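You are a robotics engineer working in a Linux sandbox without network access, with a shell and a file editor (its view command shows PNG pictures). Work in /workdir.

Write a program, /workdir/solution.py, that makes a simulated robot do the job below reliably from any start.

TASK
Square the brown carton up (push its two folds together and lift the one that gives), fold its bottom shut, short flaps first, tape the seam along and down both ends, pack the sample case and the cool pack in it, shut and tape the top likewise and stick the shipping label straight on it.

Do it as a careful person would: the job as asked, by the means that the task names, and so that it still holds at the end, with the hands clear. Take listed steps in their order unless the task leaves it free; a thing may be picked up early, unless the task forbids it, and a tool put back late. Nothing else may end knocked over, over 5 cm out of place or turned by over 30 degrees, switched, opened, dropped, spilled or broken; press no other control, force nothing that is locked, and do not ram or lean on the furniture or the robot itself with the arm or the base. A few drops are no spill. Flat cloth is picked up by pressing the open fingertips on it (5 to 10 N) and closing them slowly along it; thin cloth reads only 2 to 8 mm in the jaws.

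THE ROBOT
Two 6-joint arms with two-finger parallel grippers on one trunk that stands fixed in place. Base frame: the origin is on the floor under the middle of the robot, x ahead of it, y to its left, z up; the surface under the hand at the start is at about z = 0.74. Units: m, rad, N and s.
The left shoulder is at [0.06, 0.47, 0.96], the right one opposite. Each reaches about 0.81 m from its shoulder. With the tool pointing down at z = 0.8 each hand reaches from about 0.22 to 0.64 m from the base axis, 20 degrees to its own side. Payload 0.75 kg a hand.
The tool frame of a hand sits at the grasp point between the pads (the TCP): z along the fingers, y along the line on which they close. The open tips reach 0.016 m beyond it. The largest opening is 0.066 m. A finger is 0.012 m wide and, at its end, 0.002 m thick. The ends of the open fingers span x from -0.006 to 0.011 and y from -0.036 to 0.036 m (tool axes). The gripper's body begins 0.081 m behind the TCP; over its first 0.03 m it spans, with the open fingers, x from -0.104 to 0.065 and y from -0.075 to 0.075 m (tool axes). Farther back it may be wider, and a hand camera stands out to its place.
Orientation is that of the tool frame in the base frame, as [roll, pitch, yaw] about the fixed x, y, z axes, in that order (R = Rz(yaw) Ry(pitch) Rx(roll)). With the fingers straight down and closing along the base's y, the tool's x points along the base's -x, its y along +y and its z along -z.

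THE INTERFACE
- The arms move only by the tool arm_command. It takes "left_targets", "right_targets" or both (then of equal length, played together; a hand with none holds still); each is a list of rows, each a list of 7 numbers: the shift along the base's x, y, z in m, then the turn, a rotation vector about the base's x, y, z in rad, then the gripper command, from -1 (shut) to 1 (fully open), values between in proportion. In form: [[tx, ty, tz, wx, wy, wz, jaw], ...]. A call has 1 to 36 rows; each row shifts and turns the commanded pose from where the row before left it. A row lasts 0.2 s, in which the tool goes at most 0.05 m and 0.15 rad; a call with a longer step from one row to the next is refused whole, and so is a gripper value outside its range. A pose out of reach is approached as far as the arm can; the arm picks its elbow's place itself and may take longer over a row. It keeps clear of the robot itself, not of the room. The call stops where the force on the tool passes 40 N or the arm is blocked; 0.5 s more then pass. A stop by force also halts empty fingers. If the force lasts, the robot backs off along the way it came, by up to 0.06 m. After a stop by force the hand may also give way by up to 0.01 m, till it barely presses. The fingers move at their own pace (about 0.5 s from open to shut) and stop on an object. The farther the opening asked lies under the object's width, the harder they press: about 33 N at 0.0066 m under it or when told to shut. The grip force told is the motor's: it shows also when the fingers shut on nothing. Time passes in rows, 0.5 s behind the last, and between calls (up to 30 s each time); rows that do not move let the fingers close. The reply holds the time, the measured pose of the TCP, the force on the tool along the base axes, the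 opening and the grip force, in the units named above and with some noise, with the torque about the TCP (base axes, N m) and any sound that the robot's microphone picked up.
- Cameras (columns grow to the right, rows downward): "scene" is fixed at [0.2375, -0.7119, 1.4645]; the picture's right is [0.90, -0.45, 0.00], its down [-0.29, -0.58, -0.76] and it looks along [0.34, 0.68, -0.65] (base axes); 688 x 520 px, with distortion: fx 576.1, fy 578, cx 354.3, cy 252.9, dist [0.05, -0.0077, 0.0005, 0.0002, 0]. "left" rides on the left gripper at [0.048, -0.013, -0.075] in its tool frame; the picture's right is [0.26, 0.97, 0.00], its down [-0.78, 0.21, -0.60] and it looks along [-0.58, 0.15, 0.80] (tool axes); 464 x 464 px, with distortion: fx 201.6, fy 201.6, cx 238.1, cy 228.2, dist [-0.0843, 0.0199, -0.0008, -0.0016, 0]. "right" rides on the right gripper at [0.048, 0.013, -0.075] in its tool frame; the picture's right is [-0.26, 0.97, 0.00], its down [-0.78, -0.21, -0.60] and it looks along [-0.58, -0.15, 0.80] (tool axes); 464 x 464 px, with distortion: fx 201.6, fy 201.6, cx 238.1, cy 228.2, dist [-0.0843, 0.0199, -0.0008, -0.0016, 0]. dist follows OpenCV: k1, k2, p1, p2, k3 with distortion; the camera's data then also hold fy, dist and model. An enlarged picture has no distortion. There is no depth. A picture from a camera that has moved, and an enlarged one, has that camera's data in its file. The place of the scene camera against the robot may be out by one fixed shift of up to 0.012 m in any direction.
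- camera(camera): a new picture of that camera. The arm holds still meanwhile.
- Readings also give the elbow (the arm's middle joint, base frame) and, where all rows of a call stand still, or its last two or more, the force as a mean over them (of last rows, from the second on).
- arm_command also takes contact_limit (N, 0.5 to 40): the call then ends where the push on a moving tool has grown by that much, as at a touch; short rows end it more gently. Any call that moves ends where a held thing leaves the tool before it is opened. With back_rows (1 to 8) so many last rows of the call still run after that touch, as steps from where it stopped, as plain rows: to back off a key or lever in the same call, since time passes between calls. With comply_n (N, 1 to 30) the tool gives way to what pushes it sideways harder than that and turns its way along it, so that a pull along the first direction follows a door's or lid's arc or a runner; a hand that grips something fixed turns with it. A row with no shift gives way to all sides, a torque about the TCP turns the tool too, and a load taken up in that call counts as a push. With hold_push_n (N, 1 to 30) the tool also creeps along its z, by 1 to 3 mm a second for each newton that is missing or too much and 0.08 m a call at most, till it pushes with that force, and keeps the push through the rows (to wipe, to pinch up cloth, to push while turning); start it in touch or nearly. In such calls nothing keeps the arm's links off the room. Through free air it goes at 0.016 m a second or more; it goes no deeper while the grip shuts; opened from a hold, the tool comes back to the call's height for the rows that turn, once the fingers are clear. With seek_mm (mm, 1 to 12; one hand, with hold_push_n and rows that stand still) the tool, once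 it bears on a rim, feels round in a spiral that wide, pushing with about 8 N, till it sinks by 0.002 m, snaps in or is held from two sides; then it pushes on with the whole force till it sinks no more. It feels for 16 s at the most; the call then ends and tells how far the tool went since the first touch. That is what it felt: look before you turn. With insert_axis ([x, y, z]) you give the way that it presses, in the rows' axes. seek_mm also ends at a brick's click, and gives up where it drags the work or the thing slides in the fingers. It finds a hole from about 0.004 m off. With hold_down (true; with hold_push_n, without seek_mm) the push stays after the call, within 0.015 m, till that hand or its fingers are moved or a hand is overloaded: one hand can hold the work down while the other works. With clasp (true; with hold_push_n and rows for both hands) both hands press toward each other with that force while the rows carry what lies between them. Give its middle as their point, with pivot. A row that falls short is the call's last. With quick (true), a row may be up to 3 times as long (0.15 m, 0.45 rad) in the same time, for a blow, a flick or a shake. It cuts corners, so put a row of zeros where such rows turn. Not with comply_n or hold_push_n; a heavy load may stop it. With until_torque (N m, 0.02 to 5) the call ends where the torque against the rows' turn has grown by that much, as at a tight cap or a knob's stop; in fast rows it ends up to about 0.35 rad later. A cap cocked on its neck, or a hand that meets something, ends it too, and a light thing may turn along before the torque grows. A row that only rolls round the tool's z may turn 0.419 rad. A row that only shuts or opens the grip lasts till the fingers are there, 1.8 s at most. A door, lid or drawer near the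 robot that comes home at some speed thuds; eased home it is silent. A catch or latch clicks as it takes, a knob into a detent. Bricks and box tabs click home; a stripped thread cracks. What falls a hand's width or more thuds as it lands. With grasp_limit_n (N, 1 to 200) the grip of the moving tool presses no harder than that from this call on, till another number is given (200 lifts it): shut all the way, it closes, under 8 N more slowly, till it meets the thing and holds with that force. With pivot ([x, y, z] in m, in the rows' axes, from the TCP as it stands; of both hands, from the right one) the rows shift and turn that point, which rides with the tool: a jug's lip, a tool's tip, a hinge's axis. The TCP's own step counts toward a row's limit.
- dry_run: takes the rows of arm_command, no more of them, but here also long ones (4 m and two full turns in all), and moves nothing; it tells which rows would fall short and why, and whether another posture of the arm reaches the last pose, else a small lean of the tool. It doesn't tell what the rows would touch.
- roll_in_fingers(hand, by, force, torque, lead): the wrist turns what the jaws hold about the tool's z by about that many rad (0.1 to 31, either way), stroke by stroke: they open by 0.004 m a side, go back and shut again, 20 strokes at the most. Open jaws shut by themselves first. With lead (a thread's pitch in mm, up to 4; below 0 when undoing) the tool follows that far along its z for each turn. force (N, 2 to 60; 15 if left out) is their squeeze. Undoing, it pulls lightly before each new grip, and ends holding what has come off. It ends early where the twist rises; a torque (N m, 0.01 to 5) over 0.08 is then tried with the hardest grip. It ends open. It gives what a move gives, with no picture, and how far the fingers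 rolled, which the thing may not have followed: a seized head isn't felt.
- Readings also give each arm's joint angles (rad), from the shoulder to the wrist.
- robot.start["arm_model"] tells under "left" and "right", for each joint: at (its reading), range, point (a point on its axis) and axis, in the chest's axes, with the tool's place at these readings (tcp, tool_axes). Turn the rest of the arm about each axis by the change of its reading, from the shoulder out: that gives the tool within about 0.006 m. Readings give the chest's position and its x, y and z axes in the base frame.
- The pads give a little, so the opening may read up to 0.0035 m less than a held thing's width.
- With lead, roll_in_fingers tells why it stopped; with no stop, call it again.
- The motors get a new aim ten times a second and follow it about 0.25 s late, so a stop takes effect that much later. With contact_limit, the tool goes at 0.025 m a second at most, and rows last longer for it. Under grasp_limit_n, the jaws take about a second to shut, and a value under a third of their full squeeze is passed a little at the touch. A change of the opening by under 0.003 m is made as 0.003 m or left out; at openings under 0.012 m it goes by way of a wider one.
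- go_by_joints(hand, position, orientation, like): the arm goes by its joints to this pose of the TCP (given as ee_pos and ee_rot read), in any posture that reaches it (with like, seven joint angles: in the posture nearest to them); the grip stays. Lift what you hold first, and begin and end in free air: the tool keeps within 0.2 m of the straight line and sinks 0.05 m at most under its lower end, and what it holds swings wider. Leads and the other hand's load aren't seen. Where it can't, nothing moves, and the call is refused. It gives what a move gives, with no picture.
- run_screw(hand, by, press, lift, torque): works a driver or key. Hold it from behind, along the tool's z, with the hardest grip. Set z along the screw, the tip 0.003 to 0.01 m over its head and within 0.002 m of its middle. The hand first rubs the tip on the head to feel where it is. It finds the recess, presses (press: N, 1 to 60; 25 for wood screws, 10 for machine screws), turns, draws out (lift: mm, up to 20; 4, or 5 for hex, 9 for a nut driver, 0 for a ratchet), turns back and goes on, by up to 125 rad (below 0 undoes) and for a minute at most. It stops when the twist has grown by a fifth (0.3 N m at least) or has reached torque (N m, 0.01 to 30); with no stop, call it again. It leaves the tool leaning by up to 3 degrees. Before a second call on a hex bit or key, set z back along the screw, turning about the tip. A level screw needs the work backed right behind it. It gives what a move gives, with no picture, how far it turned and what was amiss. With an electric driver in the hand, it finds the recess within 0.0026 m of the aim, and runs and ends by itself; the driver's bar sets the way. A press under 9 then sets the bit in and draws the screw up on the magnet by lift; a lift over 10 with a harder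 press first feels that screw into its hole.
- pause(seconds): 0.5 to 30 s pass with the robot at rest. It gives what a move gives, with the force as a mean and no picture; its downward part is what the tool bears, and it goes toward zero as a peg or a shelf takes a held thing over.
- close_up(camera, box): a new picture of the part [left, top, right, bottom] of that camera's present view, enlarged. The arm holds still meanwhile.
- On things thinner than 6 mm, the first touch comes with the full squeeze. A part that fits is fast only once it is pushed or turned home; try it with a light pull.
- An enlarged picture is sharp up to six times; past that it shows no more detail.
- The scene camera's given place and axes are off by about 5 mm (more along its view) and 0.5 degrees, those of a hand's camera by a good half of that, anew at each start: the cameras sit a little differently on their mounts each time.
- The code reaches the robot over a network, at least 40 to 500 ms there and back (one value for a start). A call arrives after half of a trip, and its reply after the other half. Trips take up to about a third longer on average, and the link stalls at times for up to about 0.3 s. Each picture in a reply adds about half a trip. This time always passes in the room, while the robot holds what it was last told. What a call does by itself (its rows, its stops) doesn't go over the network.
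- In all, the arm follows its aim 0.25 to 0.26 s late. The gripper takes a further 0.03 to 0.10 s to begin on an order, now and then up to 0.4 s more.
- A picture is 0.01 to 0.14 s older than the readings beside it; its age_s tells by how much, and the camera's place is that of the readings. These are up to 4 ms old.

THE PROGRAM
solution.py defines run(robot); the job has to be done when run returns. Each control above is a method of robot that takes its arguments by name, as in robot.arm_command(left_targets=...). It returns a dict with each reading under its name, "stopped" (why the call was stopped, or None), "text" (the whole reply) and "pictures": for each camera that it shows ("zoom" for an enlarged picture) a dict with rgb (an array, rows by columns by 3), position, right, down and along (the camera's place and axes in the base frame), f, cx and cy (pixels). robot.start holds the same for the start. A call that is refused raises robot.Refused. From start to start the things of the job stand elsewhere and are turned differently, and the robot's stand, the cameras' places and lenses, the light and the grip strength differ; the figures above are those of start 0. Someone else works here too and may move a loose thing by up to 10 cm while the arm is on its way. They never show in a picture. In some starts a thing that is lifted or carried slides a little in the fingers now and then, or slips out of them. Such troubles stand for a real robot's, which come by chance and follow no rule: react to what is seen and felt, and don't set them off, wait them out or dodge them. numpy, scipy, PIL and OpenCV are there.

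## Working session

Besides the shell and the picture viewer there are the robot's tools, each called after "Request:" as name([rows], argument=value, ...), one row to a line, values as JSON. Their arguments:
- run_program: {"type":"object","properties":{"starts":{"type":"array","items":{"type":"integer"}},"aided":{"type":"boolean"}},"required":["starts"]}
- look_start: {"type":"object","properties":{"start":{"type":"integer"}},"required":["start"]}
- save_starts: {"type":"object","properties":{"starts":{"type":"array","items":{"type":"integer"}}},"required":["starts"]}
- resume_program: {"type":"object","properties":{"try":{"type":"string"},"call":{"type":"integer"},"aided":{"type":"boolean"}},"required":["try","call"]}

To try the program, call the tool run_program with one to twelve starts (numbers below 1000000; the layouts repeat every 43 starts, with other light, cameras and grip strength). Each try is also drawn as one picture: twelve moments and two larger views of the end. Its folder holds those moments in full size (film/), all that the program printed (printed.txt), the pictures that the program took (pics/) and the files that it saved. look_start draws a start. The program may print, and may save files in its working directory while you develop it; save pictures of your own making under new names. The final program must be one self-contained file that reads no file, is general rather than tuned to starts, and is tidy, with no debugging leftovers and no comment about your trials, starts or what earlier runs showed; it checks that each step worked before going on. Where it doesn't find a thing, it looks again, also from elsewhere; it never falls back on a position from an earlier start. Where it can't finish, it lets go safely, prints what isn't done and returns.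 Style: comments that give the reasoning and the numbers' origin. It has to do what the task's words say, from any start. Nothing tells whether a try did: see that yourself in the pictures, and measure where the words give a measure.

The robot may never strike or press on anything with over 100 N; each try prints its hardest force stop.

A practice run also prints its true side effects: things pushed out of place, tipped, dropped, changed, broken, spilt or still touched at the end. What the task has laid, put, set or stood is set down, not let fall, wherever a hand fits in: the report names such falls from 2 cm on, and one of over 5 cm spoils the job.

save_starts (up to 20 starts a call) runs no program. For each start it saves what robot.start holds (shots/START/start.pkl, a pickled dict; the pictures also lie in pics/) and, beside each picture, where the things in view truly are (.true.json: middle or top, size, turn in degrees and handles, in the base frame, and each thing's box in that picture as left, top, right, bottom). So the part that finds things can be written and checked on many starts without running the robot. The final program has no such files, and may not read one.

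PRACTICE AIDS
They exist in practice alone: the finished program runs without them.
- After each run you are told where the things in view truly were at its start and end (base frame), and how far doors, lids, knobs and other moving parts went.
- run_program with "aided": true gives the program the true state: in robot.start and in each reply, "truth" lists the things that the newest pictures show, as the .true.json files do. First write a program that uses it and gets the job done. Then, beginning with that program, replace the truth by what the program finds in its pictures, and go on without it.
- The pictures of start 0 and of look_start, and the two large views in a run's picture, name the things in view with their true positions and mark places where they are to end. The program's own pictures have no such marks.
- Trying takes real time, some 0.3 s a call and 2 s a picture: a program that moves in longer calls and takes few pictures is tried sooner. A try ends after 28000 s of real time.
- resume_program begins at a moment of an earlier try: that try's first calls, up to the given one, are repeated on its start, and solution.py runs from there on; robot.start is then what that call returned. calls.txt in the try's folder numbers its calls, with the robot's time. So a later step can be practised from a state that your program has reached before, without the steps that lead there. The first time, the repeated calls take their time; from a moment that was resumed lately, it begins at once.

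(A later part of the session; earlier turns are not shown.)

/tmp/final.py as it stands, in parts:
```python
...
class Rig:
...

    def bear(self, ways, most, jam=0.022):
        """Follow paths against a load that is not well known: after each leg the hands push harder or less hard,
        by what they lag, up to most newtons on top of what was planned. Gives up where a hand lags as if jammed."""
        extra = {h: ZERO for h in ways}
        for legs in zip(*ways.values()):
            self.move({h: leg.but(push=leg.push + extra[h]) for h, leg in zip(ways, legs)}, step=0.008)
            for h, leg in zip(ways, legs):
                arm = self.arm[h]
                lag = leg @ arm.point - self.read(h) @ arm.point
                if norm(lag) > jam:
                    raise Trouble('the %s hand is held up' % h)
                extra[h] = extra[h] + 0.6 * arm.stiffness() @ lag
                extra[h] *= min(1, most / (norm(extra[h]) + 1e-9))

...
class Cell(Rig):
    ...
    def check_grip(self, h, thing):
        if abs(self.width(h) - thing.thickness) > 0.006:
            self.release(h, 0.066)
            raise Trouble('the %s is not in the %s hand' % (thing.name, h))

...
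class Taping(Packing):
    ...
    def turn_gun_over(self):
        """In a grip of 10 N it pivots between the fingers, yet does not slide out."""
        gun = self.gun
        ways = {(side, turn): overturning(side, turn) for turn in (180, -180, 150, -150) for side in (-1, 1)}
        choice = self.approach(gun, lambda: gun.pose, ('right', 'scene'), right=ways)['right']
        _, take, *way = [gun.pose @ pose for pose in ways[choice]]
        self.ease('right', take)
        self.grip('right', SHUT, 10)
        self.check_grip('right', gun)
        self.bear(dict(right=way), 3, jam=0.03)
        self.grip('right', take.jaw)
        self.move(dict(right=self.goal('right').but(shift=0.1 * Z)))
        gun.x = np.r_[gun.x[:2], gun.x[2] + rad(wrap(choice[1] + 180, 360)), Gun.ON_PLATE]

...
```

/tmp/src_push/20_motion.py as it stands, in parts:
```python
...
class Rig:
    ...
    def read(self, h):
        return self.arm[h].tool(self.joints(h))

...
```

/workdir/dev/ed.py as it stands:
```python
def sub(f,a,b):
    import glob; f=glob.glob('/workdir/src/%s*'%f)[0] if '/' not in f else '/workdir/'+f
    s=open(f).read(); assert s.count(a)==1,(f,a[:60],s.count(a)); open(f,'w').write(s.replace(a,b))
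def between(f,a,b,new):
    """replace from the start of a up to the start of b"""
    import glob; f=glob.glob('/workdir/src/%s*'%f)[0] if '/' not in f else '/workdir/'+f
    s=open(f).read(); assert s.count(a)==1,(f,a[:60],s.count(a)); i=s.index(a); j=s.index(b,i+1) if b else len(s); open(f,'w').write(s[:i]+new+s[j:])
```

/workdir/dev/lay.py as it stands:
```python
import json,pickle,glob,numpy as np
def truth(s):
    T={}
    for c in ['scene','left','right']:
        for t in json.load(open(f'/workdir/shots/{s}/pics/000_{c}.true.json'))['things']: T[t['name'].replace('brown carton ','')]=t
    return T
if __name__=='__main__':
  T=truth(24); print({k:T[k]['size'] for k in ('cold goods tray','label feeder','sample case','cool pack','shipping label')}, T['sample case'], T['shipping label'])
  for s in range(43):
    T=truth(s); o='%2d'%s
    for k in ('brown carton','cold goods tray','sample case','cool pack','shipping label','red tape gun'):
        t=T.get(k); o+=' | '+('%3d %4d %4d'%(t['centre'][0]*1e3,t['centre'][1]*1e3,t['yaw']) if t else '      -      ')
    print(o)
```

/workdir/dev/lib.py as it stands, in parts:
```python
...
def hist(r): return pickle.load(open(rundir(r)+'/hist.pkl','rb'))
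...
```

Request:
run_program(starts=[3222,3201], aided=true)

```text
start 3222: the program ran to its end; ended at 860 s after 594 calls; force stops 0; side effects: none; picture: runs/122_start3222/film.png
truly, at the start (base frame, m): brown carton middle [0.367, -0.078, 0.742], turned -90.0 degrees; sample case middle [0.414, 0.17, 0.771], turned -90.0 degrees; brown carton inside top [0.322, -0.078, 0.816], turned -90.0 degrees; cool pack middle [0.31, 0.17, 0.761], turned -90.0 degrees; shipping label middle [0.536, 0.14, 0.815], turned -90.0 degrees; cold goods tray middle [0.362, 0.17, 0.748], turned -90.0 degrees; brown carton left bottom flap middle [0.283, -0.045, 0.748], turned to 0.0 degrees (shut 90.0, open 0.0); brown carton front bottom flap middle [0.279, -0.078, 0.742], turned to 0.0 degrees (shut 90.0, open 0.0); brown carton left wall middle [0.367, -0.045, 0.748], turned to 2.0 degrees (shut 90.0, open 0.0); brown carton back bottom flap middle [0.279, -0.223, 0.751], turned to 0.0 degrees (shut 90.0, open 0.0); brown carton back wall middle [0.367, -0.223, 0.751], turned to 178.0 degrees (shut 90.0, open 0.0); brown carton left top flap middle [0.451, -0.045, 0.748], turned to 0.0 degrees (shut 90.0, open 0.0); label feeder middle [0.562, 0.14, 0.777], turned -90.0 degrees; brown carton front top flap middle [0.455, -0.078, 0.742], turned to 0.0 degrees (shut 90.0, open 0.0); brown carton back top flap middle [0.455, -0.223, 0.751], turned to 0.0 degrees (shut 90.0, open 0.0)
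truly, at the end (base frame, m): brown carton middle [0.38, -0.208, 0.864], turned -2.0 degrees; sample case middle [0.414, 0.17, 0.771], turned -90.0 degrees; brown carton inside top [0.383, -0.133, 0.909], turned -2.0 degrees; cool pack middle [0.31, 0.17, 0.761], turned -90.0 degrees; shipping label middle [0.536, 0.14, 0.815], turned -90.0 degrees; red tape gun middle [0.408, -0.448, 0.769], turned 1.0 degrees; brown carton front top flap middle [0.38, -0.207, 0.776], turned to 1.0 degrees (shut 90.0, open 0.0); brown carton back bottom flap middle [0.389, -0.089, 0.937], turned to 53.2 degrees (shut 90.0, open 0.0); cold goods tray middle [0.362, 0.17, 0.748], turned -90.0 degrees; brown carton back wall middle [0.39, -0.059, 0.864], turned to 91.5 degrees (shut 90.0, open 0.0); brown carton front bottom flap middle [0.381, -0.178, 0.937], turned to 53.2 degrees (shut 90.0, open 0.0); brown carton left bottom flap middle [0.315, -0.131, 0.909], turned to 92.2 degrees (shut 90.0, open 0.0); brown carton left top flap middle [0.278, -0.129, 0.78], turned to 0.0 degrees (shut 90.0, open 0.0); brown carton left wall middle [0.278, -0.129, 0.864], turned to 88.5 degrees (shut 90.0, open 0.0); brown carton right bottom flap middle [0.455, -0.135, 0.909], turned to 93.2 degrees (shut 90.0, open 0.0); brown carton back top flap middle [0.39, -0.059, 0.776], turned to 0.2 degrees (shut 90.0, open 0.0)
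truly, parts that move: brown carton left bottom flap turns from 90 (shut) to 0 (open) degrees: 0 at the start, 0 to 151.9 on the way, 92.2 at the end; brown carton front bottom flap turns from 90 (shut) to 0 (open) degrees: 0 at the start, -1.9 to 90.5 on the way, 53.2 at the end; brown carton left wall turns from 90 (shut) to 0 (open) degrees: 2 at the start, 2 to 135 on the way, 88.5 at the end; brown carton back bottom flap turns from 90 (shut) to 0 (open) degrees: 0 at the start, 0 to 90.5 on the way, 53.2 at the end; brown carton back wall turns from 90 (shut) to 0 (open) degrees: 178 at the start, 45 to 178 on the way, 91.5 at the end; brown carton left top flap turns from 90 (shut) to 0 (open) degrees: 0 at the start, 0 to 0 on the way, 0 at the end; brown carton front top flap turns from 90 (shut) to 0 (open) degrees: 0 at the start, -0.1 to 2 on the way, 1 at the end; brown carton back top flap turns from 90 (shut) to 0 (open) degrees: 0 at the start, -0.8 to 0.8 on the way, 0.2 at the end

start 3201: the program ran to its end; ended at 1052 s after 554 calls; force stops 1, the hardest at 40 N; side effects: none; picture: runs/122_start3201/film.png
truly, at the start (base frame, m): brown carton middle [0.333, 0.041, 0.742], turned -102.0 degrees; sample case middle [0.341, 0.344, 0.771], turned 9.0 degrees; brown carton inside top [0.29, 0.05, 0.816], turned -102.0 degrees; cool pack middle [0.358, 0.242, 0.761], turned 9.0 degrees; shipping label middle [0.556, 0.227, 0.815], turned -105.0 degrees; cold goods tray middle [0.35, 0.293, 0.748], turned 9.0 degrees; label feeder middle [0.581, 0.22, 0.777], turned -105.0 degrees; brown carton left wall middle [0.34, 0.072, 0.748], turned to 2.0 degrees (shut 90.0, open 0.0); brown carton back wall middle [0.303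, -0.101, 0.751], turned to 178.0 degrees (shut 90.0, open 0.0); brown carton left bottom flap middle [0.258, 0.09, 0.748], turned to 0.0 degrees (shut 90.0, open 0.0); brown carton front bottom flap middle [0.248, 0.059, 0.742], turned to 0.0 degrees (shut 90.0, open 0.0); brown carton back bottom flap middle [0.218, -0.083, 0.751], turned to 0.0 degrees (shut 90.0, open 0.0); brown carton left top flap middle [0.422, 0.055, 0.748], turned to 0.0 degrees (shut 90.0, open 0.0); brown carton front top flap middle [0.419, 0.022, 0.742], turned to 0.0 degrees (shut 90.0, open 0.0); brown carton back top flap middle [0.389, -0.119, 0.751], turned to 0.0 degrees (shut 90.0, open 0.0); teal scrub top middle [0.734, 0.479, 0.781], its own corners (two of the hem, then the upper outer ends) [[0.62, 0.485, 0.742], [0.751, 0.504, 0.741], [0.634, 0.378, 0.746], [0.663, 0.548, 0.741]], the middle of its top edge [0.867, 0.452, 0.743], 13% lying open
truly, at the end (base frame, m): brown carton middle [0.383, -0.208, 0.864], turned -3.0 degrees; sample case middle [0.341, 0.344, 0.771], turned 9.0 degrees; brown carton inside top [0.387, -0.134, 0.909], turned -3.0 degrees; cool pack middle [0.358, 0.242, 0.761], turned 9.0 degrees; shipping label middle [0.556, 0.227, 0.815], turned -105.0 degrees; red tape gun middle [0.419, -0.446, 0.769], turned -36.0 degrees; brown carton front top flap middle [0.383, -0.207, 0.776], turned to 1.0 degrees (shut 90.0, open 0.0); brown carton back bottom flap middle [0.391, -0.089, 0.937], turned to 53.2 degrees (shut 90.0, open 0.0); brown carton front bottom flap middle [0.384, -0.178, 0.937], turned to 53.2 degrees (shut 90.0, open 0.0); brown carton back wall middle [0.392, -0.059, 0.864], turned to 90.6 degrees (shut 90.0, open 0.0); cold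 goods tray middle [0.35, 0.293, 0.748], turned 9.0 degrees; brown carton left bottom flap middle [0.318, -0.13, 0.908], turned to 93.9 degrees (shut 90.0, open 0.0); brown carton right bottom flap middle [0.457, -0.137, 0.909], turned to 93.3 degrees (shut 90.0, open 0.0); brown carton right wall middle [0.494, -0.14, 0.864], turned to 89.4 degrees (shut 90.0, open 0.0); brown carton left wall middle [0.281, -0.127, 0.864], turned to 89.4 degrees (shut 90.0, open 0.0); brown carton right top flap middle [0.494, -0.14, 0.78], turned to -0.0 degrees (shut 90.0, open 0.0)
truly, parts that move: brown carton left wall turns from 90 (shut) to 0 (open) degrees: 2 at the start, 2 to 135 on the way, 89.4 at the end; brown carton back wall turns from 90 (shut) to 0 (open) degrees: 178 at the start, 45 to 178 on the way, 90.6 at the end; brown carton left bottom flap turns from 90 (shut) to 0 (open) degrees: 0 at the start, 0 to 154.8 on the way, 93.9 at the end; brown carton front bottom flap turns from 90 (shut) to 0 (open) degrees: 0 at the start, -2 to 90.5 on the way, 53.2 at the end; brown carton back bottom flap turns from 90 (shut) to 0 (open) degrees: 0 at the start, 0 to 90.6 on the way, 53.2 at the end; brown carton left top flap turns from 90 (shut) to 0 (open) degrees: 0 at the start, 0 to 0 on the way, 0 at the end; brown carton front top flap turns from 90 (shut) to 0 (open) degrees: 0 at the start, 0 to 1.9 on the way, 1 at the end; brown carton back top flap turns from 90 (shut) to 0 (open) degrees: 0 at the start, 0 to 1 on the way, 0.5 at the end
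```

```bash
cd /workdir && for d in runs/122*; do echo "--- $d"; sed -n '/^== 5/,$p' $d/log.txt | grep -E "^##|Could|STOP|CRASH|TROUBLE" | cut -c1-150; done
```

```text
--- runs/122_start3201
## LIES [466 -377 767] yaw146 tilt176 handle[67 -67 -6] 210
## BACK [417 -443 769] yaw-24 tilt0 handle[-93 21 0] 290
## LIES [345 -379 767] yaw172 tilt176 handle[90 -30 -6] 324
## BACK [417 -444 769] yaw-23 tilt0 handle[-93 22 0] 405
## LIES [362 -389 767] yaw167 tilt176 handle[88 -38 -6] 440
  STOP 489 stopped in row 1 (right hand): the held thing left the tool; the commanded pose is now the measured one
  STOP 496 stopped in row 11 (right hand): the force on the tool passed its limit at 40 N (the readings are from after the stop); the commanded pose i
Could not: stopped in row 11 (right hand): the force on the tool passed its limit at 40 N (the readings are from after the stop); the commanded pose i
## BACK [417 -445 769] yaw-26 tilt0 handle[-92 26 0] 537
  STOP 551 stopped in row 10 (right hand): the held thing left the tool; the commanded pose is now the measured one
TROUBLE 551 stopped in row 10 (right hand): the held thing left the tool; the commanded pose is now the measured one [0.25 0.25 0.25 0.25 0.25 0.25]
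--- runs/122_start3222
## LIES [328 -346 769] yaw-1 tilt0 handle[-94 -16 0] 216
## BACK [403 -447 769] yaw1 tilt0 handle[-94 -19 0] 242
## LIES [470 -380 786] yaw-5 tilt90 handle[-90 8 -28] 276
  STOP 336 stopped in row 15 (right hand): the held thing left the tool; the commanded pose is now the measured one
## BACK [405 -450 769] yaw2 tilt0 handle[-93 -20 0] 420
## LIES [388 -405 767] yaw161 tilt176 handle[83 -46 -6] 453
## BACK [403 -451 769] yaw0 tilt0 handle[-93 -17 0] 536
## LIES [367 -334 769] yaw-13 tilt0 handle[-95 4 0] 570
## BACK [408 -448 769] yaw1 tilt0 handle[-93 -19 0] 594
```

```bash
cd /workdir && grep -n "left the tool" -B14 -A10 src/20_motion.py | cut -c1-170; python3 - <<'E'
import pickle,numpy as np
exec(open('/workdir/dev/lib.py').read())
H=hist('122_start3201')
for n,name,k,r in H:
    if 480<=n<=497 and 'right_ee_pos' in r: print(n,name[:3],len(k.get('right_targets',[])),np.round(r['right_ee_pos'],3),round(r['right_grip_width']*1e3),np.round(r['right_contact_force']))
E
```

```text
182-            why = reply['stopped'] or ' '.join(line for line in reply['text'].split('\n') if 'out of reach' in line)
183-            row = re.search(r'row (\d+)', why)
184-            done = min(count, done + (int(row[1]) if row else 36))
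185-            for h, plan in plans.items():
186-                arm = self.arm[h]
187-                _, arm.command, arm.goal, arm.q, arm.drag = plan[done]
188-            if 'measured one' in why:
189-                # Both commands have been reset to where the hands were, and the arms have sagged from there.
190-                for arm in self.arm.values():
191-                    arm.drag = -np.sign(arm.bend(arm.q, ZERO))
192-                self.trim(*HANDS)
193-            elif reply['stopped']:
194-                self.trim(*plans)
195-            # Card that slides off a fingertip counts as a held thing lost, too.
196:            if 'left the tool' in why and not any(self.arm[h].held for h in ways):
197-                return self.move({h: path[done:] for h, path in paths.items()}, step, turn, **options)
198-            # A row that falls short ends the call, but a near miss does no harm.
199-            shortfalls = re.findall(r'short by ([\d.]+) m and ([\d.]+) rad', why)
200-            if reply['stopped'] or any(float(m) > 0.012 or float(a) > 0.1 for m, a in shortfalls):
201-                raise Trouble(why)
202-
203-    @staticmethod
204-    def plan(arm, path):
205-        q, drag, command = arm.q, arm.drag, arm.command
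206-        plan = [(None, command, arm.goal, q, drag)]
480 arm 2 [ 0.32 -0.51  0.76] 51 [ 1. -1.  2.]
481 arm 1 [ 0.32 -0.51  0.76] 51 [1. 1. 3.]
482 arm 1 [ 0.32 -0.51  0.76] 22 [ 0. -1.  0.]
483 arm 1 [ 0.32 -0.51  0.76] 22 [ 2. -0.  0.]
484 arm 14 [ 0.34 -0.5   0.87] 22 [-0. -0. -6.]
485 arm 15 [ 0.38 -0.49  0.98] 22 [ 0. -0. -4.]
486 arm 10 [ 0.39 -0.48  1.04] 22 [-5. -1. -6.]
487 arm 10 [ 0.39 -0.48  1.04] 22 [ 0.  0. -5.]
488 arm 10 [ 0.4  -0.48  1.04] 24 [ 1. -0. -2.]
489 arm 10 [ 0.4  -0.48  1.04] 0 [1. 0. 0.]
490 arm 10 [ 0.4  -0.48  1.05] 0 [-4.  0. -3.]
491 arm 7 [ 0.44 -0.46  1.04] 0 [ 5. -1.  1.]
492 arm 3 [ 0.44 -0.46  1.02] 0 [-0.  1.  2.]
493 arm 9 [ 0.38 -0.48  1.01] 0 [ 4. -1. -0.]
494 arm 9 [ 0.33 -0.51  0.98] 0 [ 5. -2.  0.]
495 arm 14 [ 0.33 -0.51  0.87] 0 [-0. -1.  2.]
496 arm 13 [ 0.34 -0.52  0.81] 0 [-0.  0.  3.]
```

```bash
cd /workdir && cat > /tmp/e.py <<'E'
exec(open('/workdir/dev/ed.py').read())
sub('20',"def bear(self, ways, most, jam=0.022):","def bear(self, ways, most, jam=0.022, check=lambda: None):")
sub('20',"""for h, leg in zip(ways, legs)}, step=0.008)
            for h, leg in zip(ways, legs):
                arm = self.arm[h]
                lag""","""for h, leg in zip(ways, legs)}, step=0.008)
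            check()
            for h, leg in zip(ways, legs):
                arm = self.arm[h]
                lag""")
sub('70',"""        self.check_grip('right', gun)
        self.bear(dict(right=way), 3, jam=0.03)
""","""        self.bear(dict(right=way), 3, jam=0.03, check=partial(self.check_grip, 'right', gun))
""")
E
python3 /tmp/e.py
cat src/*.py > /tmp/final.py; python3 dev/unused.py; cp /tmp/final.py solution.py; cp solution.py dev/final_v3.py; grep -n -i -E "trial|\btries\b|earlier run|debug|truth|open\(|pickle|start [0-9]|todo" solution.py | cut -c1-140; OMP_NUM_THREADS=1 timeout 250 python3 dev/dry.py 2 2>&1 | tail -3 | cut -c1-200; cp dev/final_v3.py solution.py; python3 -c "print([(s,s%43) for s in (3226,3229,3231,3234,3238,3242,3246,3248,3252,3256,3260,3266)])"
```

```text
unused run 2487
local unused share_needed x 788
145 2499
697:    best tries are shifted and turned until they cover the most of that colour and the least of anything else."""
698:    solids, gains, tries = shape(V(*guess)), [], []
712:                        tries.append(V(x, y, yaw, *guess[3:]))
729:    return [x for _, x in sorted(map(climb, sorted(tries, key=gain)[-3:]), key=lambda t: -t[0])]
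765:    turns = rad(np.arange(-180, 180, 20))       # the turns from its last yaw that a search tries
2: drag[-35. -20.]0 <square t> arms-1 <tape the> (4) arms-1 <tape the> arms-1 <stick th>
[(3226, 1), (3229, 4), (3231, 6), (3234, 9), (3238, 13), (3242, 17), (3246, 21), (3248, 23), (3252, 27), (3256, 31), (3260, 35), (3266, 41)]
```

Request:
run_program(starts=[3226,3229,3231,3234,3238,3242,3246,3248,3252,3256,3260,3266])

```text
start 3226: the program ran to its end; ended at 1218 s after 857 calls; force stops 0; side effects: none; picture: runs/123_start3226/film.png
truly, at the start (base frame, m): brown carton middle [0.385, -0.147, 0.742], turned -78.0 degrees; sample case middle [0.446, 0.139, 0.771], turned -103.0 degrees; brown carton inside top [0.342, -0.156, 0.816], turned -78.0 degrees; cool pack middle [0.345, 0.163, 0.761], turned -103.0 degrees; shipping label middle [0.586, 0.09, 0.815], turned -79.0 degrees; brown carton left wall middle [0.379, -0.115, 0.748], turned to 2.0 degrees (shut 90.0, open 0.0); brown carton left bottom flap middle [0.297, -0.133, 0.748], turned to 0.0 degrees (shut 90.0, open 0.0); brown carton front bottom flap middle [0.3, -0.165, 0.742], turned to 0.0 degrees (shut 90.0, open 0.0); brown carton left top flap middle [0.46, -0.097, 0.748], turned to 0.0 degrees (shut 90.0, open 0.0); brown carton front top flap middle [0.471, -0.128, 0.742], turned to 0.0 degrees (shut 90.0, open 0.0); brown carton back wall middle [0.416, -0.288, 0.751], turned to 178.0 degrees (shut 90.0, open 0.0); brown carton back bottom flap middle [0.33, -0.307, 0.751], turned to 0.0 degrees (shut 90.0, open 0.0); brown carton back top flap middle [0.502, -0.27, 0.751], turned to 0.0 degrees (shut 90.0, open 0.0); cold goods tray middle [0.395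, 0.151, 0.748], turned -103.0 degrees; label feeder middle [0.612, 0.095, 0.777], turned -79.0 degrees; red tape gun middle [0.47, -0.502, 0.769], turned 4.0 degrees
truly, at the end (base frame, m): brown carton middle [0.379, -0.209, 0.792], turned 179.0 degrees; shipping label middle [0.379, -0.11, 0.845], turned -94.0 degrees; brown carton front top flap middle [0.38, -0.172, 0.843], turned to 90.2 degrees (shut 90.0, open 0.0); brown carton right top flap middle [0.31, -0.132, 0.839], turned to 90.0 degrees (shut 90.0, open 0.0); cold goods tray middle [0.395, 0.151, 0.748], turned -103.0 degrees; brown carton left top flap middle [0.45, -0.136, 0.839], turned to 90.0 degrees (shut 90.0, open 0.0); brown carton back top flap middle [0.381, -0.097, 0.843], turned to 90.3 degrees (shut 90.0, open 0.0); brown carton right wall middle [0.273, -0.132, 0.792], turned to 89.4 degrees (shut 90.0, open 0.0); red tape gun middle [0.464, -0.5, 0.769], turned 6.0 degrees; brown carton back wall middle [0.381, -0.06, 0.792], turned to 90.6 degrees (shut 90.0, open 0.0); brown carton left wall middle [0.487, -0.137, 0.792], turned to 89.4 degrees (shut 90.0, open 0.0); label feeder middle [0.612, 0.095, 0.777], turned -79.0 degrees
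truly, parts that move: brown carton left wall turns from 90 (shut) to 0 (open) degrees: 2 at the start, 2 to 135 on the way, 89.4 at the end; brown carton left bottom flap turns from 90 (shut) to 0 (open) degrees: 0 at the start, 0 to 155.5 on the way, 89.7 at the end; brown carton front bottom flap turns from 90 (shut) to 0 (open) degrees: 0 at the start, -2.1 to 90.6 on the way, 90 at the end; brown carton left top flap turns from 90 (shut) to 0 (open) degrees: 0 at the start, 0 to 147.5 on the way, 90 at the end; brown carton front top flap turns from 90 (shut) to 0 (open) degrees: 0 at the start, -69.8 to 90.6 on the way, 90.2 at the end; brown carton back wall turns from 90 (shut) to 0 (open) degrees: 178 at the start, 45 to 178 on the way, 90.6 at the end; brown carton back bottom flap turns from 90 (shut) to 0 (open) degrees: 0 at the start, 0 to 90.7 on the way, 90 at the end; brown carton back top flap turns from 90 (shut) to 0 (open) degrees: 0 at the start, -74.4 to 90.5 on the way, 90.3 at the end
Could not tape the top: the roller lays no tape on the seam.
The carton is packed, taped and labelled.

start 3229: the program ran to its end; ended at 1197 s after 820 calls; force stops 0; side effects: none; picture: runs/123_start3229/film.png
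truly, at the start (base frame, m): sample case middle [0.501, 0.137, 0.771], turned -88.0 degrees; brown carton inside top [0.433, -0.147, 0.816], turned -106.0 degrees; cool pack middle [0.397, 0.132, 0.761], turned -88.0 degrees; shipping label middle [0.663, 0.128, 0.815], turned -112.0 degrees; brown carton left bottom flap middle [0.404, -0.104, 0.748], turned to 0.0 degrees (shut 90.0, open 0.0); brown carton front bottom flap middle [0.392, -0.135, 0.742], turned to 0.0 degrees (shut 90.0, open 0.0); brown carton back bottom flap middle [0.352, -0.274, 0.751], turned to 0.0 degrees (shut 90.0, open 0.0); brown carton left wall middle [0.485, -0.127, 0.748], turned to 2.0 degrees (shut 90.0, open 0.0); brown carton back wall middle [0.436, -0.298, 0.751], turned to 178.0 degrees (shut 90.0, open 0.0); brown carton left top flap middle [0.565, -0.15, 0.748], turned to 0.0 degrees (shut 90.0, open 0.0); brown carton front top flap middle [0.56, -0.183, 0.742], turned to 0.0 degrees (shut 90.0, open 0.0); cold goods tray middle [0.449, 0.134, 0.748], turned -88.0 degrees; brown carton back top flap middle [0.521, -0.322, 0.751], turned to 0.0 degrees (shut 90.0, open 0.0)
truly, at the end (base frame, m): brown carton middle [0.39, -0.211, 0.792], turned 176.0 degrees; shipping label middle [0.397, -0.114, 0.845], turned -93.0 degrees; brown carton front top flap middle [0.393, -0.174, 0.843], turned to 90.2 degrees (shut 90.0, open 0.0); brown carton right top flap middle [0.323, -0.13, 0.839], turned to 90.0 degrees (shut 90.0, open 0.0); brown carton left top flap middle [0.462, -0.143, 0.839], turned to 90.0 degrees (shut 90.0, open 0.0); cold goods tray middle [0.449, 0.134, 0.748], turned -88.0 degrees; brown carton back top flap middle [0.393, -0.099, 0.843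], turned to 90.3 degrees (shut 90.0, open 0.0); brown carton right wall middle [0.286, -0.128, 0.792], turned to 87.8 degrees (shut 90.0, open 0.0); brown carton back wall middle [0.396, -0.062, 0.792], turned to 92.2 degrees (shut 90.0, open 0.0); brown carton left wall middle [0.499, -0.144, 0.792], turned to 87.8 degrees (shut 90.0, open 0.0); red tape gun middle [0.531, -0.476, 0.769], turned -15.0 degrees
truly, parts that move: brown carton left bottom flap turns from 90 (shut) to 0 (open) degrees: 0 at the start, 0 to 153.2 on the way, 89.7 at the end; brown carton front bottom flap turns from 90 (shut) to 0 (open) degrees: 0 at the start, -1.9 to 90.4 on the way, 90 at the end; brown carton back bottom flap turns from 90 (shut) to 0 (open) degrees: 0 at the start, 0 to 90.5 on the way, 90 at the end; brown carton left wall turns from 90 (shut) to 0 (open) degrees: 2 at the start, 2 to 134.8 on the way, 87.8 at the end; brown carton back wall turns from 90 (shut) to 0 (open) degrees: 178 at the start, 45.2 to 178 on the way, 92.2 at the end; brown carton left top flap turns from 90 (shut) to 0 (open) degrees: 0 at the start, 0 to 142.4 on the way, 90 at the end; brown carton front top flap turns from 90 (shut) to 0 (open) degrees: 0 at the start, -68.6 to 90.4 on the way, 90.2 at the end; brown carton back top flap turns from 90 (shut) to 0 (open) degrees: 0 at the start, -69.3 to 90.3 on the way, 90.3 at the end
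The carton is packed, taped and labelled.

start 3231: the program ran to its end; ended at 1168 s after 822 calls; force stops 0; side effects: none; picture: runs/123_start3231/film.png
truly, at the start (base frame, m): brown carton middle [0.409, -0.155, 0.742], turned -59.0 degrees; sample case middle [0.456, 0.15, 0.771], turned -179.0 degrees; brown carton inside top [0.371, -0.178, 0.816], turned -59.0 degrees; cool pack middle [0.455, 0.254, 0.761], turned -179.0 degrees; shipping label middle [0.606, 0.077, 0.815], turned -88.0 degrees; cold goods tray middle [0.455, 0.202, 0.748], turned -179.0 degrees; brown carton left bottom flap middle [0.32, -0.17, 0.748], turned to 0.0 degrees (shut 90.0, open 0.0); brown carton front bottom flap middle [0.334, -0.2, 0.742], turned to 0.0 degrees (shut 90.0, open 0.0); brown carton left wall middle [0.392, -0.127, 0.748], turned to 2.0 degrees (shut 90.0, open 0.0); brown carton left top flap middle [0.463, -0.083, 0.748], turned to 0.0 degrees (shut 90.0, open 0.0); label feeder middle [0.632, 0.078, 0.777], turned -88.0 degrees; brown carton back bottom flap middle [0.409, -0.324, 0.751], turned to 0.0 degrees (shut 90.0, open 0.0); brown carton front top flap middle [0.484, -0.109, 0.742], turned to 0.0 degrees (shut 90.0, open 0.0); brown carton back wall middle [0.484, -0.278, 0.751], turned to 178.0 degrees (shut 90.0, open 0.0); brown carton right bottom flap middle [0.43, -0.35, 0.744], turned to -0.0 degrees (shut 90.0, open 0.0); brown carton back top flap middle [0.559, -0.233, 0.751], turned to 0.0 degrees (shut 90.0, open 0.0)
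truly, at the end (base frame, m): brown carton middle [0.387, -0.208, 0.792], turned 176.0 degrees; shipping label middle [0.389, -0.111, 0.845], turned -95.0 degrees; brown carton front top flap middle [0.389, -0.171, 0.843], turned to 90.1 degrees (shut 90.0, open 0.0); brown carton right top flap middle [0.319, -0.128, 0.839], turned to 90.0 degrees (shut 90.0, open 0.0); brown carton left top flap middle [0.458, -0.14, 0.839], turned to 90.0 degrees (shut 90.0, open 0.0); cold goods tray middle [0.455, 0.202, 0.748], turned -179.0 degrees; brown carton back top flap middle [0.387, -0.096, 0.843], turned to 90.3 degrees (shut 90.0, open 0.0); brown carton right wall middle [0.282, -0.127, 0.792], turned to 87.3 degrees (shut 90.0, open 0.0); brown carton back wall middle [0.39, -0.059, 0.792], turned to 92.7 degrees (shut 90.0, open 0.0); red tape gun middle [0.485, -0.512, 0.769], turned -23.0 degrees; brown carton left wall middle [0.495, -0.14, 0.792], turned to 87.3 degrees (shut 90.0, open 0.0); label feeder middle [0.632, 0.078, 0.777], turned -88.0 degrees
truly, parts that move: brown carton left bottom flap turns from 90 (shut) to 0 (open) degrees: 0 at the start, 0 to 151.1 on the way, 89.7 at the end; brown carton front bottom flap turns from 90 (shut) to 0 (open) degrees: 0 at the start, -2.2 to 90.4 on the way, 90 at the end; brown carton left wall turns from 90 (shut) to 0 (open) degrees: 2 at the start, 2 to 135 on the way, 87.3 at the end; brown carton left top flap turns from 90 (shut) to 0 (open) degrees: 0 at the start, 0 to 145.2 on the way, 90 at the end; brown carton back bottom flap turns from 90 (shut) to 0 (open) degrees: 0 at the start, 0 to 90.4 on the way, 90 at the end; brown carton front top flap turns from 90 (shut) to 0 (open) degrees: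 0 at the start, -68.6 to 90.3 on the way, 90.1 at the end; brown carton back wall turns from 90 (shut) to 0 (open) degrees: 178 at the start, 45 to 178 on the way, 92.7 at the end; brown carton right bottom flap turns from 90 (shut) to 0 (open) degrees: -0 at the start, -0 to 152.4 on the way, 89.8 at the end
The carton is packed, taped and labelled.

start 3234: the program ran to its end; ended at 1180 s after 804 calls; force stops 0; side effects: none; picture: runs/123_start3234/film.png
truly, at the start (base frame, m): brown carton middle [0.363, 0.029, 0.742], turned -75.0 degrees; sample case middle [0.461, 0.28, 0.771], turned -102.0 degrees; brown carton inside top [0.32, 0.017, 0.816], turned -75.0 degrees; cool pack middle [0.359, 0.302, 0.761], turned -102.0 degrees; shipping label middle [0.606, 0.269, 0.815], turned -88.0 degrees; brown carton left bottom flap middle [0.274, 0.039, 0.748], turned to 0.0 degrees (shut 90.0, open 0.0); brown carton front bottom flap middle [0.279, 0.006, 0.742], turned to 0.0 degrees (shut 90.0, open 0.0); brown carton left wall middle [0.355, 0.06, 0.748], turned to 2.0 degrees (shut 90.0, open 0.0); brown carton back bottom flap middle [0.316, -0.134, 0.751], turned to 0.0 degrees (shut 90.0, open 0.0); brown carton back wall middle [0.401, -0.111, 0.751], turned to 178.0 degrees (shut 90.0, open 0.0); brown carton left top flap middle [0.435, 0.082, 0.748], turned to 0.0 degrees (shut 90.0, open 0.0); brown carton front top flap middle [0.448, 0.052, 0.742], turned to 0.0 degrees (shut 90.0, open 0.0); brown carton back top flap middle [0.485, -0.088, 0.751], turned to 0.0 degrees (shut 90.0, open 0.0); cold goods tray middle [0.41, 0.291, 0.748], turned -102.0 degrees; red tape gun middle [0.428, -0.317, 0.769], turned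 -1.0 degrees; label feeder middle [0.632, 0.27, 0.777], turned -88.0 degrees
truly, at the end (base frame, m): brown carton middle [0.383, -0.208, 0.792], turned 177.0 degrees; shipping label middle [0.388, -0.112, 0.845], turned -94.0 degrees; brown carton front top flap middle [0.385, -0.171, 0.843], turned to 90.2 degrees (shut 90.0, open 0.0); brown carton right top flap middle [0.315, -0.128, 0.839], turned to 90.0 degrees (shut 90.0, open 0.0); red tape gun middle [0.421, -0.313, 0.769], turned 1.0 degrees; brown carton left top flap middle [0.455, -0.139, 0.839], turned to 90.0 degrees (shut 90.0, open 0.0); brown carton back top flap middle [0.384, -0.097, 0.843], turned to 90.3 degrees (shut 90.0, open 0.0); brown carton right wall middle [0.278, -0.128, 0.792], turned to 87.6 degrees (shut 90.0, open 0.0); cold goods tray middle [0.41, 0.291, 0.748], turned -102.0 degrees; brown carton back wall middle [0.386, -0.06, 0.792], turned to 92.4 degrees (shut 90.0, open 0.0); brown carton left wall middle [0.491, -0.14, 0.792], turned to 87.6 degrees (shut 90.0, open 0.0); label feeder middle [0.632, 0.27, 0.777], turned -88.0 degrees
truly, parts that move: brown carton left bottom flap turns from 90 (shut) to 0 (open) degrees: 0 at the start, 0 to 155.1 on the way, 89.7 at the end; brown carton front bottom flap turns from 90 (shut) to 0 (open) degrees: 0 at the start, -1.9 to 90.5 on the way, 90 at the end; brown carton left wall turns from 90 (shut) to 0 (open) degrees: 2 at the start, 2 to 135 on the way, 87.6 at the end; brown carton back bottom flap turns from 90 (shut) to 0 (open) degrees: 0 at the start, 0 to 90.4 on the way, 90.1 at the end; brown carton back wall turns from 90 (shut) to 0 (open) degrees: 178 at the start, 45 to 178 on the way, 92.4 at the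 end; brown carton left top flap turns from 90 (shut) to 0 (open) degrees: 0 at the start, 0 to 146.1 on the way, 90 at the end; brown carton front top flap turns from 90 (shut) to 0 (open) degrees: 0 at the start, -66.3 to 90.4 on the way, 90.2 at the end; brown carton back top flap turns from 90 (shut) to 0 (open) degrees: 0 at the start, -80 to 90.4 on the way, 90.3 at the end
Could not tape the top: stopped in row 9 (right hand): the held thing left the tool; the commanded pose is now the measured one.
The carton is packed, taped and labelled.

start 3238: the program ran to its end; ended at 1280 s after 810 calls; force stops 0; side effects: none; picture: runs/123_start3238/film.png
truly, at the start (base frame, m): sample case middle [0.423, 0.128, 0.771], turned -176.0 degrees; brown carton inside top [0.426, -0.148, 0.816], turned -130.0 degrees; cool pack middle [0.415, 0.232, 0.761], turned -176.0 degrees; shipping label middle [0.601, 0.103, 0.815], turned -74.0 degrees; brown carton front bottom flap middle [0.393, -0.121, 0.742], turned to 0.0 degrees (shut 90.0, open 0.0); brown carton left bottom flap middle [0.417, -0.098, 0.748], turned to 0.0 degrees (shut 90.0, open 0.0); brown carton back bottom flap middle [0.299, -0.231, 0.751], turned to 0.0 degrees (shut 90.0, open 0.0); brown carton left wall middle [0.481, -0.152, 0.748], turned to 2.0 degrees (shut 90.0, open 0.0); brown carton back wall middle [0.366, -0.288, 0.751], turned to 178.0 degrees (shut 90.0, open 0.0); brown carton right bottom flap middle [0.281, -0.259, 0.744], turned to -0.0 degrees (shut 90.0, open 0.0); brown carton left top flap middle [0.545, -0.207, 0.748], turned to 0.0 degrees (shut 90.0, open 0.0); brown carton front top flap middle [0.527, -0.234, 0.742], turned to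 0.0 degrees (shut 90.0, open 0.0); brown carton back top flap middle [0.433, -0.344, 0.751], turned to 0.0 degrees (shut 90.0, open 0.0); cold goods tray middle [0.419, 0.18, 0.748], turned -176.0 degrees; label feeder middle [0.626, 0.111, 0.777], turned -74.0 degrees; red tape gun middle [0.439, -0.53, 0.769], turned -22.0 degrees
truly, at the end (base frame, m): brown carton middle [0.383, -0.208, 0.792], turned 175.0 degrees; shipping label middle [0.391, -0.107, 0.845], turned -94.0 degrees; brown carton front top flap middle [0.386, -0.171, 0.843], turned to 90.2 degrees (shut 90.0, open 0.0); brown carton right top flap middle [0.318, -0.127, 0.839], turned to 90.0 degrees (shut 90.0, open 0.0); cold goods tray middle [0.419, 0.18, 0.748], turned -176.0 degrees; brown carton left top flap middle [0.457, -0.14, 0.839], turned to 90.0 degrees (shut 90.0, open 0.0); brown carton back top flap middle [0.388, -0.096, 0.843], turned to 90.3 degrees (shut 90.0, open 0.0); brown carton right wall middle [0.281, -0.125, 0.792], turned to 88.3 degrees (shut 90.0, open 0.0); brown carton back wall middle [0.391, -0.059, 0.792], turned to 91.7 degrees (shut 90.0, open 0.0); red tape gun middle [0.434, -0.526, 0.769], turned -19.0 degrees; brown carton left wall middle [0.494, -0.142, 0.792], turned to 88.3 degrees (shut 90.0, open 0.0); label feeder middle [0.626, 0.111, 0.777], turned -73.0 degrees
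truly, parts that move: brown carton front bottom flap turns from 90 (shut) to 0 (open) degrees: 0 at the start, -2 to 90.6 on the way, 90 at the end; brown carton left bottom flap turns from 90 (shut) to 0 (open) degrees: 0 at the start, 0 to 158.1 on the way, 89.7 at the end; brown carton back bottom flap turns from 90 (shut) to 0 (open) degrees: 0 at the start, 0 to 90.6 on the way, 90.1 at the end; brown carton left wall turns from 90 (shut) to 0 (open) degrees: 2 at the start, 2 to 135 on the way, 88.3 at the end; brown carton back wall turns from 90 (shut) to 0 (open) degrees: 178 at the start, 45 to 178 on the way, 91.7 at the end; brown carton right bottom flap turns from 90 (shut) to 0 (open) degrees: -0 at the start, -0 to 152 on the way, 89.7 at the end; brown carton left top flap turns from 90 (shut) to 0 (open) degrees: 0 at the start, 0 to 142.1 on the way, 90 at the end; brown carton front top flap turns from 90 (shut) to 0 (open) degrees: 0 at the start, -71.7 to 90.5 on the way, 90.2 at the end
The carton is packed, taped and labelled.

start 3242: the program ran to its end; ended at 1313 s after 936 calls; force stops 0; side effects: none; picture: runs/123_start3242/film.png
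truly, at the start (base frame, m): brown carton middle [0.422, -0.172, 0.742], turned -114.0 degrees; sample case middle [0.448, 0.148, 0.771], turned -101.0 degrees; brown carton inside top [0.381, -0.153, 0.816], turned -114.0 degrees; cool pack middle [0.345, 0.167, 0.761], turned -101.0 degrees; shipping label middle [0.602, 0.097, 0.815], turned -112.0 degrees; brown carton left bottom flap middle [0.359, -0.107, 0.748], turned to 0.0 degrees (shut 90.0, open 0.0); brown carton left wall middle [0.435, -0.142, 0.748], turned to 2.0 degrees (shut 90.0, open 0.0); brown carton front bottom flap middle [0.342, -0.135, 0.742], turned to 0.0 degrees (shut 90.0, open 0.0); brown carton back bottom flap middle [0.282, -0.267, 0.751], turned to 0.0 degrees (shut 90.0, open 0.0); brown carton back wall middle [0.362, -0.304, 0.751], turned to 178.0 degrees (shut 90.0, open 0.0); brown carton left top flap middle [0.511, -0.176, 0.748], turned to 0.0 degrees (shut 90.0, open 0.0); brown carton front top flap middle [0.501, -0.208, 0.742], turned to 0.0 degrees (shut 90.0, open 0.0); brown carton back top flap middle [0.442, -0.34, 0.751], turned to 0.0 degrees (shut 90.0, open 0.0); cold goods tray middle [0.397, 0.158, 0.748], turned -101.0 degrees; label feeder middle [0.626, 0.088, 0.777], turned -112.0 degrees; red tape gun middle [0.491, -0.506, 0.769], turned -14.0 degrees
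truly, at the end (base frame, m): brown carton middle [0.385, -0.205, 0.792], turned 177.0 degrees; shipping label middle [0.386, -0.108, 0.845], turned -93.0 degrees; brown carton front top flap middle [0.387, -0.169, 0.843], turned to 90.2 degrees (shut 90.0, open 0.0); brown carton right top flap middle [0.317, -0.127, 0.839], turned to 89.9 degrees (shut 90.0, open 0.0); cold goods tray middle [0.396, 0.158, 0.748], turned -101.0 degrees; brown carton left top flap middle [0.457, -0.135, 0.839], turned to 89.9 degrees (shut 90.0, open 0.0); brown carton back top flap middle [0.388, -0.094, 0.843], turned to 90.3 degrees (shut 90.0, open 0.0); brown carton right wall middle [0.28, -0.126, 0.792], turned to 88.7 degrees (shut 90.0, open 0.0); brown carton back wall middle [0.389, -0.057, 0.792], turned to 91.3 degrees (shut 90.0, open 0.0); red tape gun middle [0.487, -0.503, 0.769], turned -13.0 degrees; brown carton left wall middle [0.494, -0.136, 0.792], turned to 88.7 degrees (shut 90.0, open 0.0); label feeder middle [0.626, 0.088, 0.777], turned -112.0 degrees
truly, parts that move: brown carton left bottom flap turns from 90 (shut) to 0 (open) degrees: 0 at the start, 0 to 150.7 on the way, 89.7 at the end; brown carton left wall turns from 90 (shut) to 0 (open) degrees: 2 at the start, 2 to 135 on the way, 88.7 at the end; brown carton front bottom flap turns from 90 (shut) to 0 (open) degrees: 0 at the start, -2 to 90.5 on the way, 90 at the end; brown carton back bottom flap turns from 90 (shut) to 0 (open) degrees: 0 at the start, 0 to 90.5 on the way, 90 at the end; brown carton back wall turns from 90 (shut) to 0 (open) degrees: 178 at the start, 45 to 178 on the way, 91.3 at the end; brown carton left top flap turns from 90 (shut) to 0 (open) degrees: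 0 at the start, 0 to 146.1 on the way, 89.9 at the end; brown carton front top flap turns from 90 (shut) to 0 (open) degrees: 0 at the start, -71.2 to 90.4 on the way, 90.2 at the end; brown carton back top flap turns from 90 (shut) to 0 (open) degrees: 0 at the start, -78.1 to 90.4 on the way, 90.3 at the end
Could not pack the sample case: stopped in row 6 (right hand): the held thing left the tool; the commanded pose is now the measured one.
Could not pack the sample case: stopped in row 7 (right hand): the held thing left the tool; the commanded pose is now the measured one.
The carton is packed, taped and labelled.

start 3246: the program ran to its end; ended at 888 s after 536 calls; force stops 5, the hardest at 40 N; side effects: none; picture: runs/123_start3246/film.png
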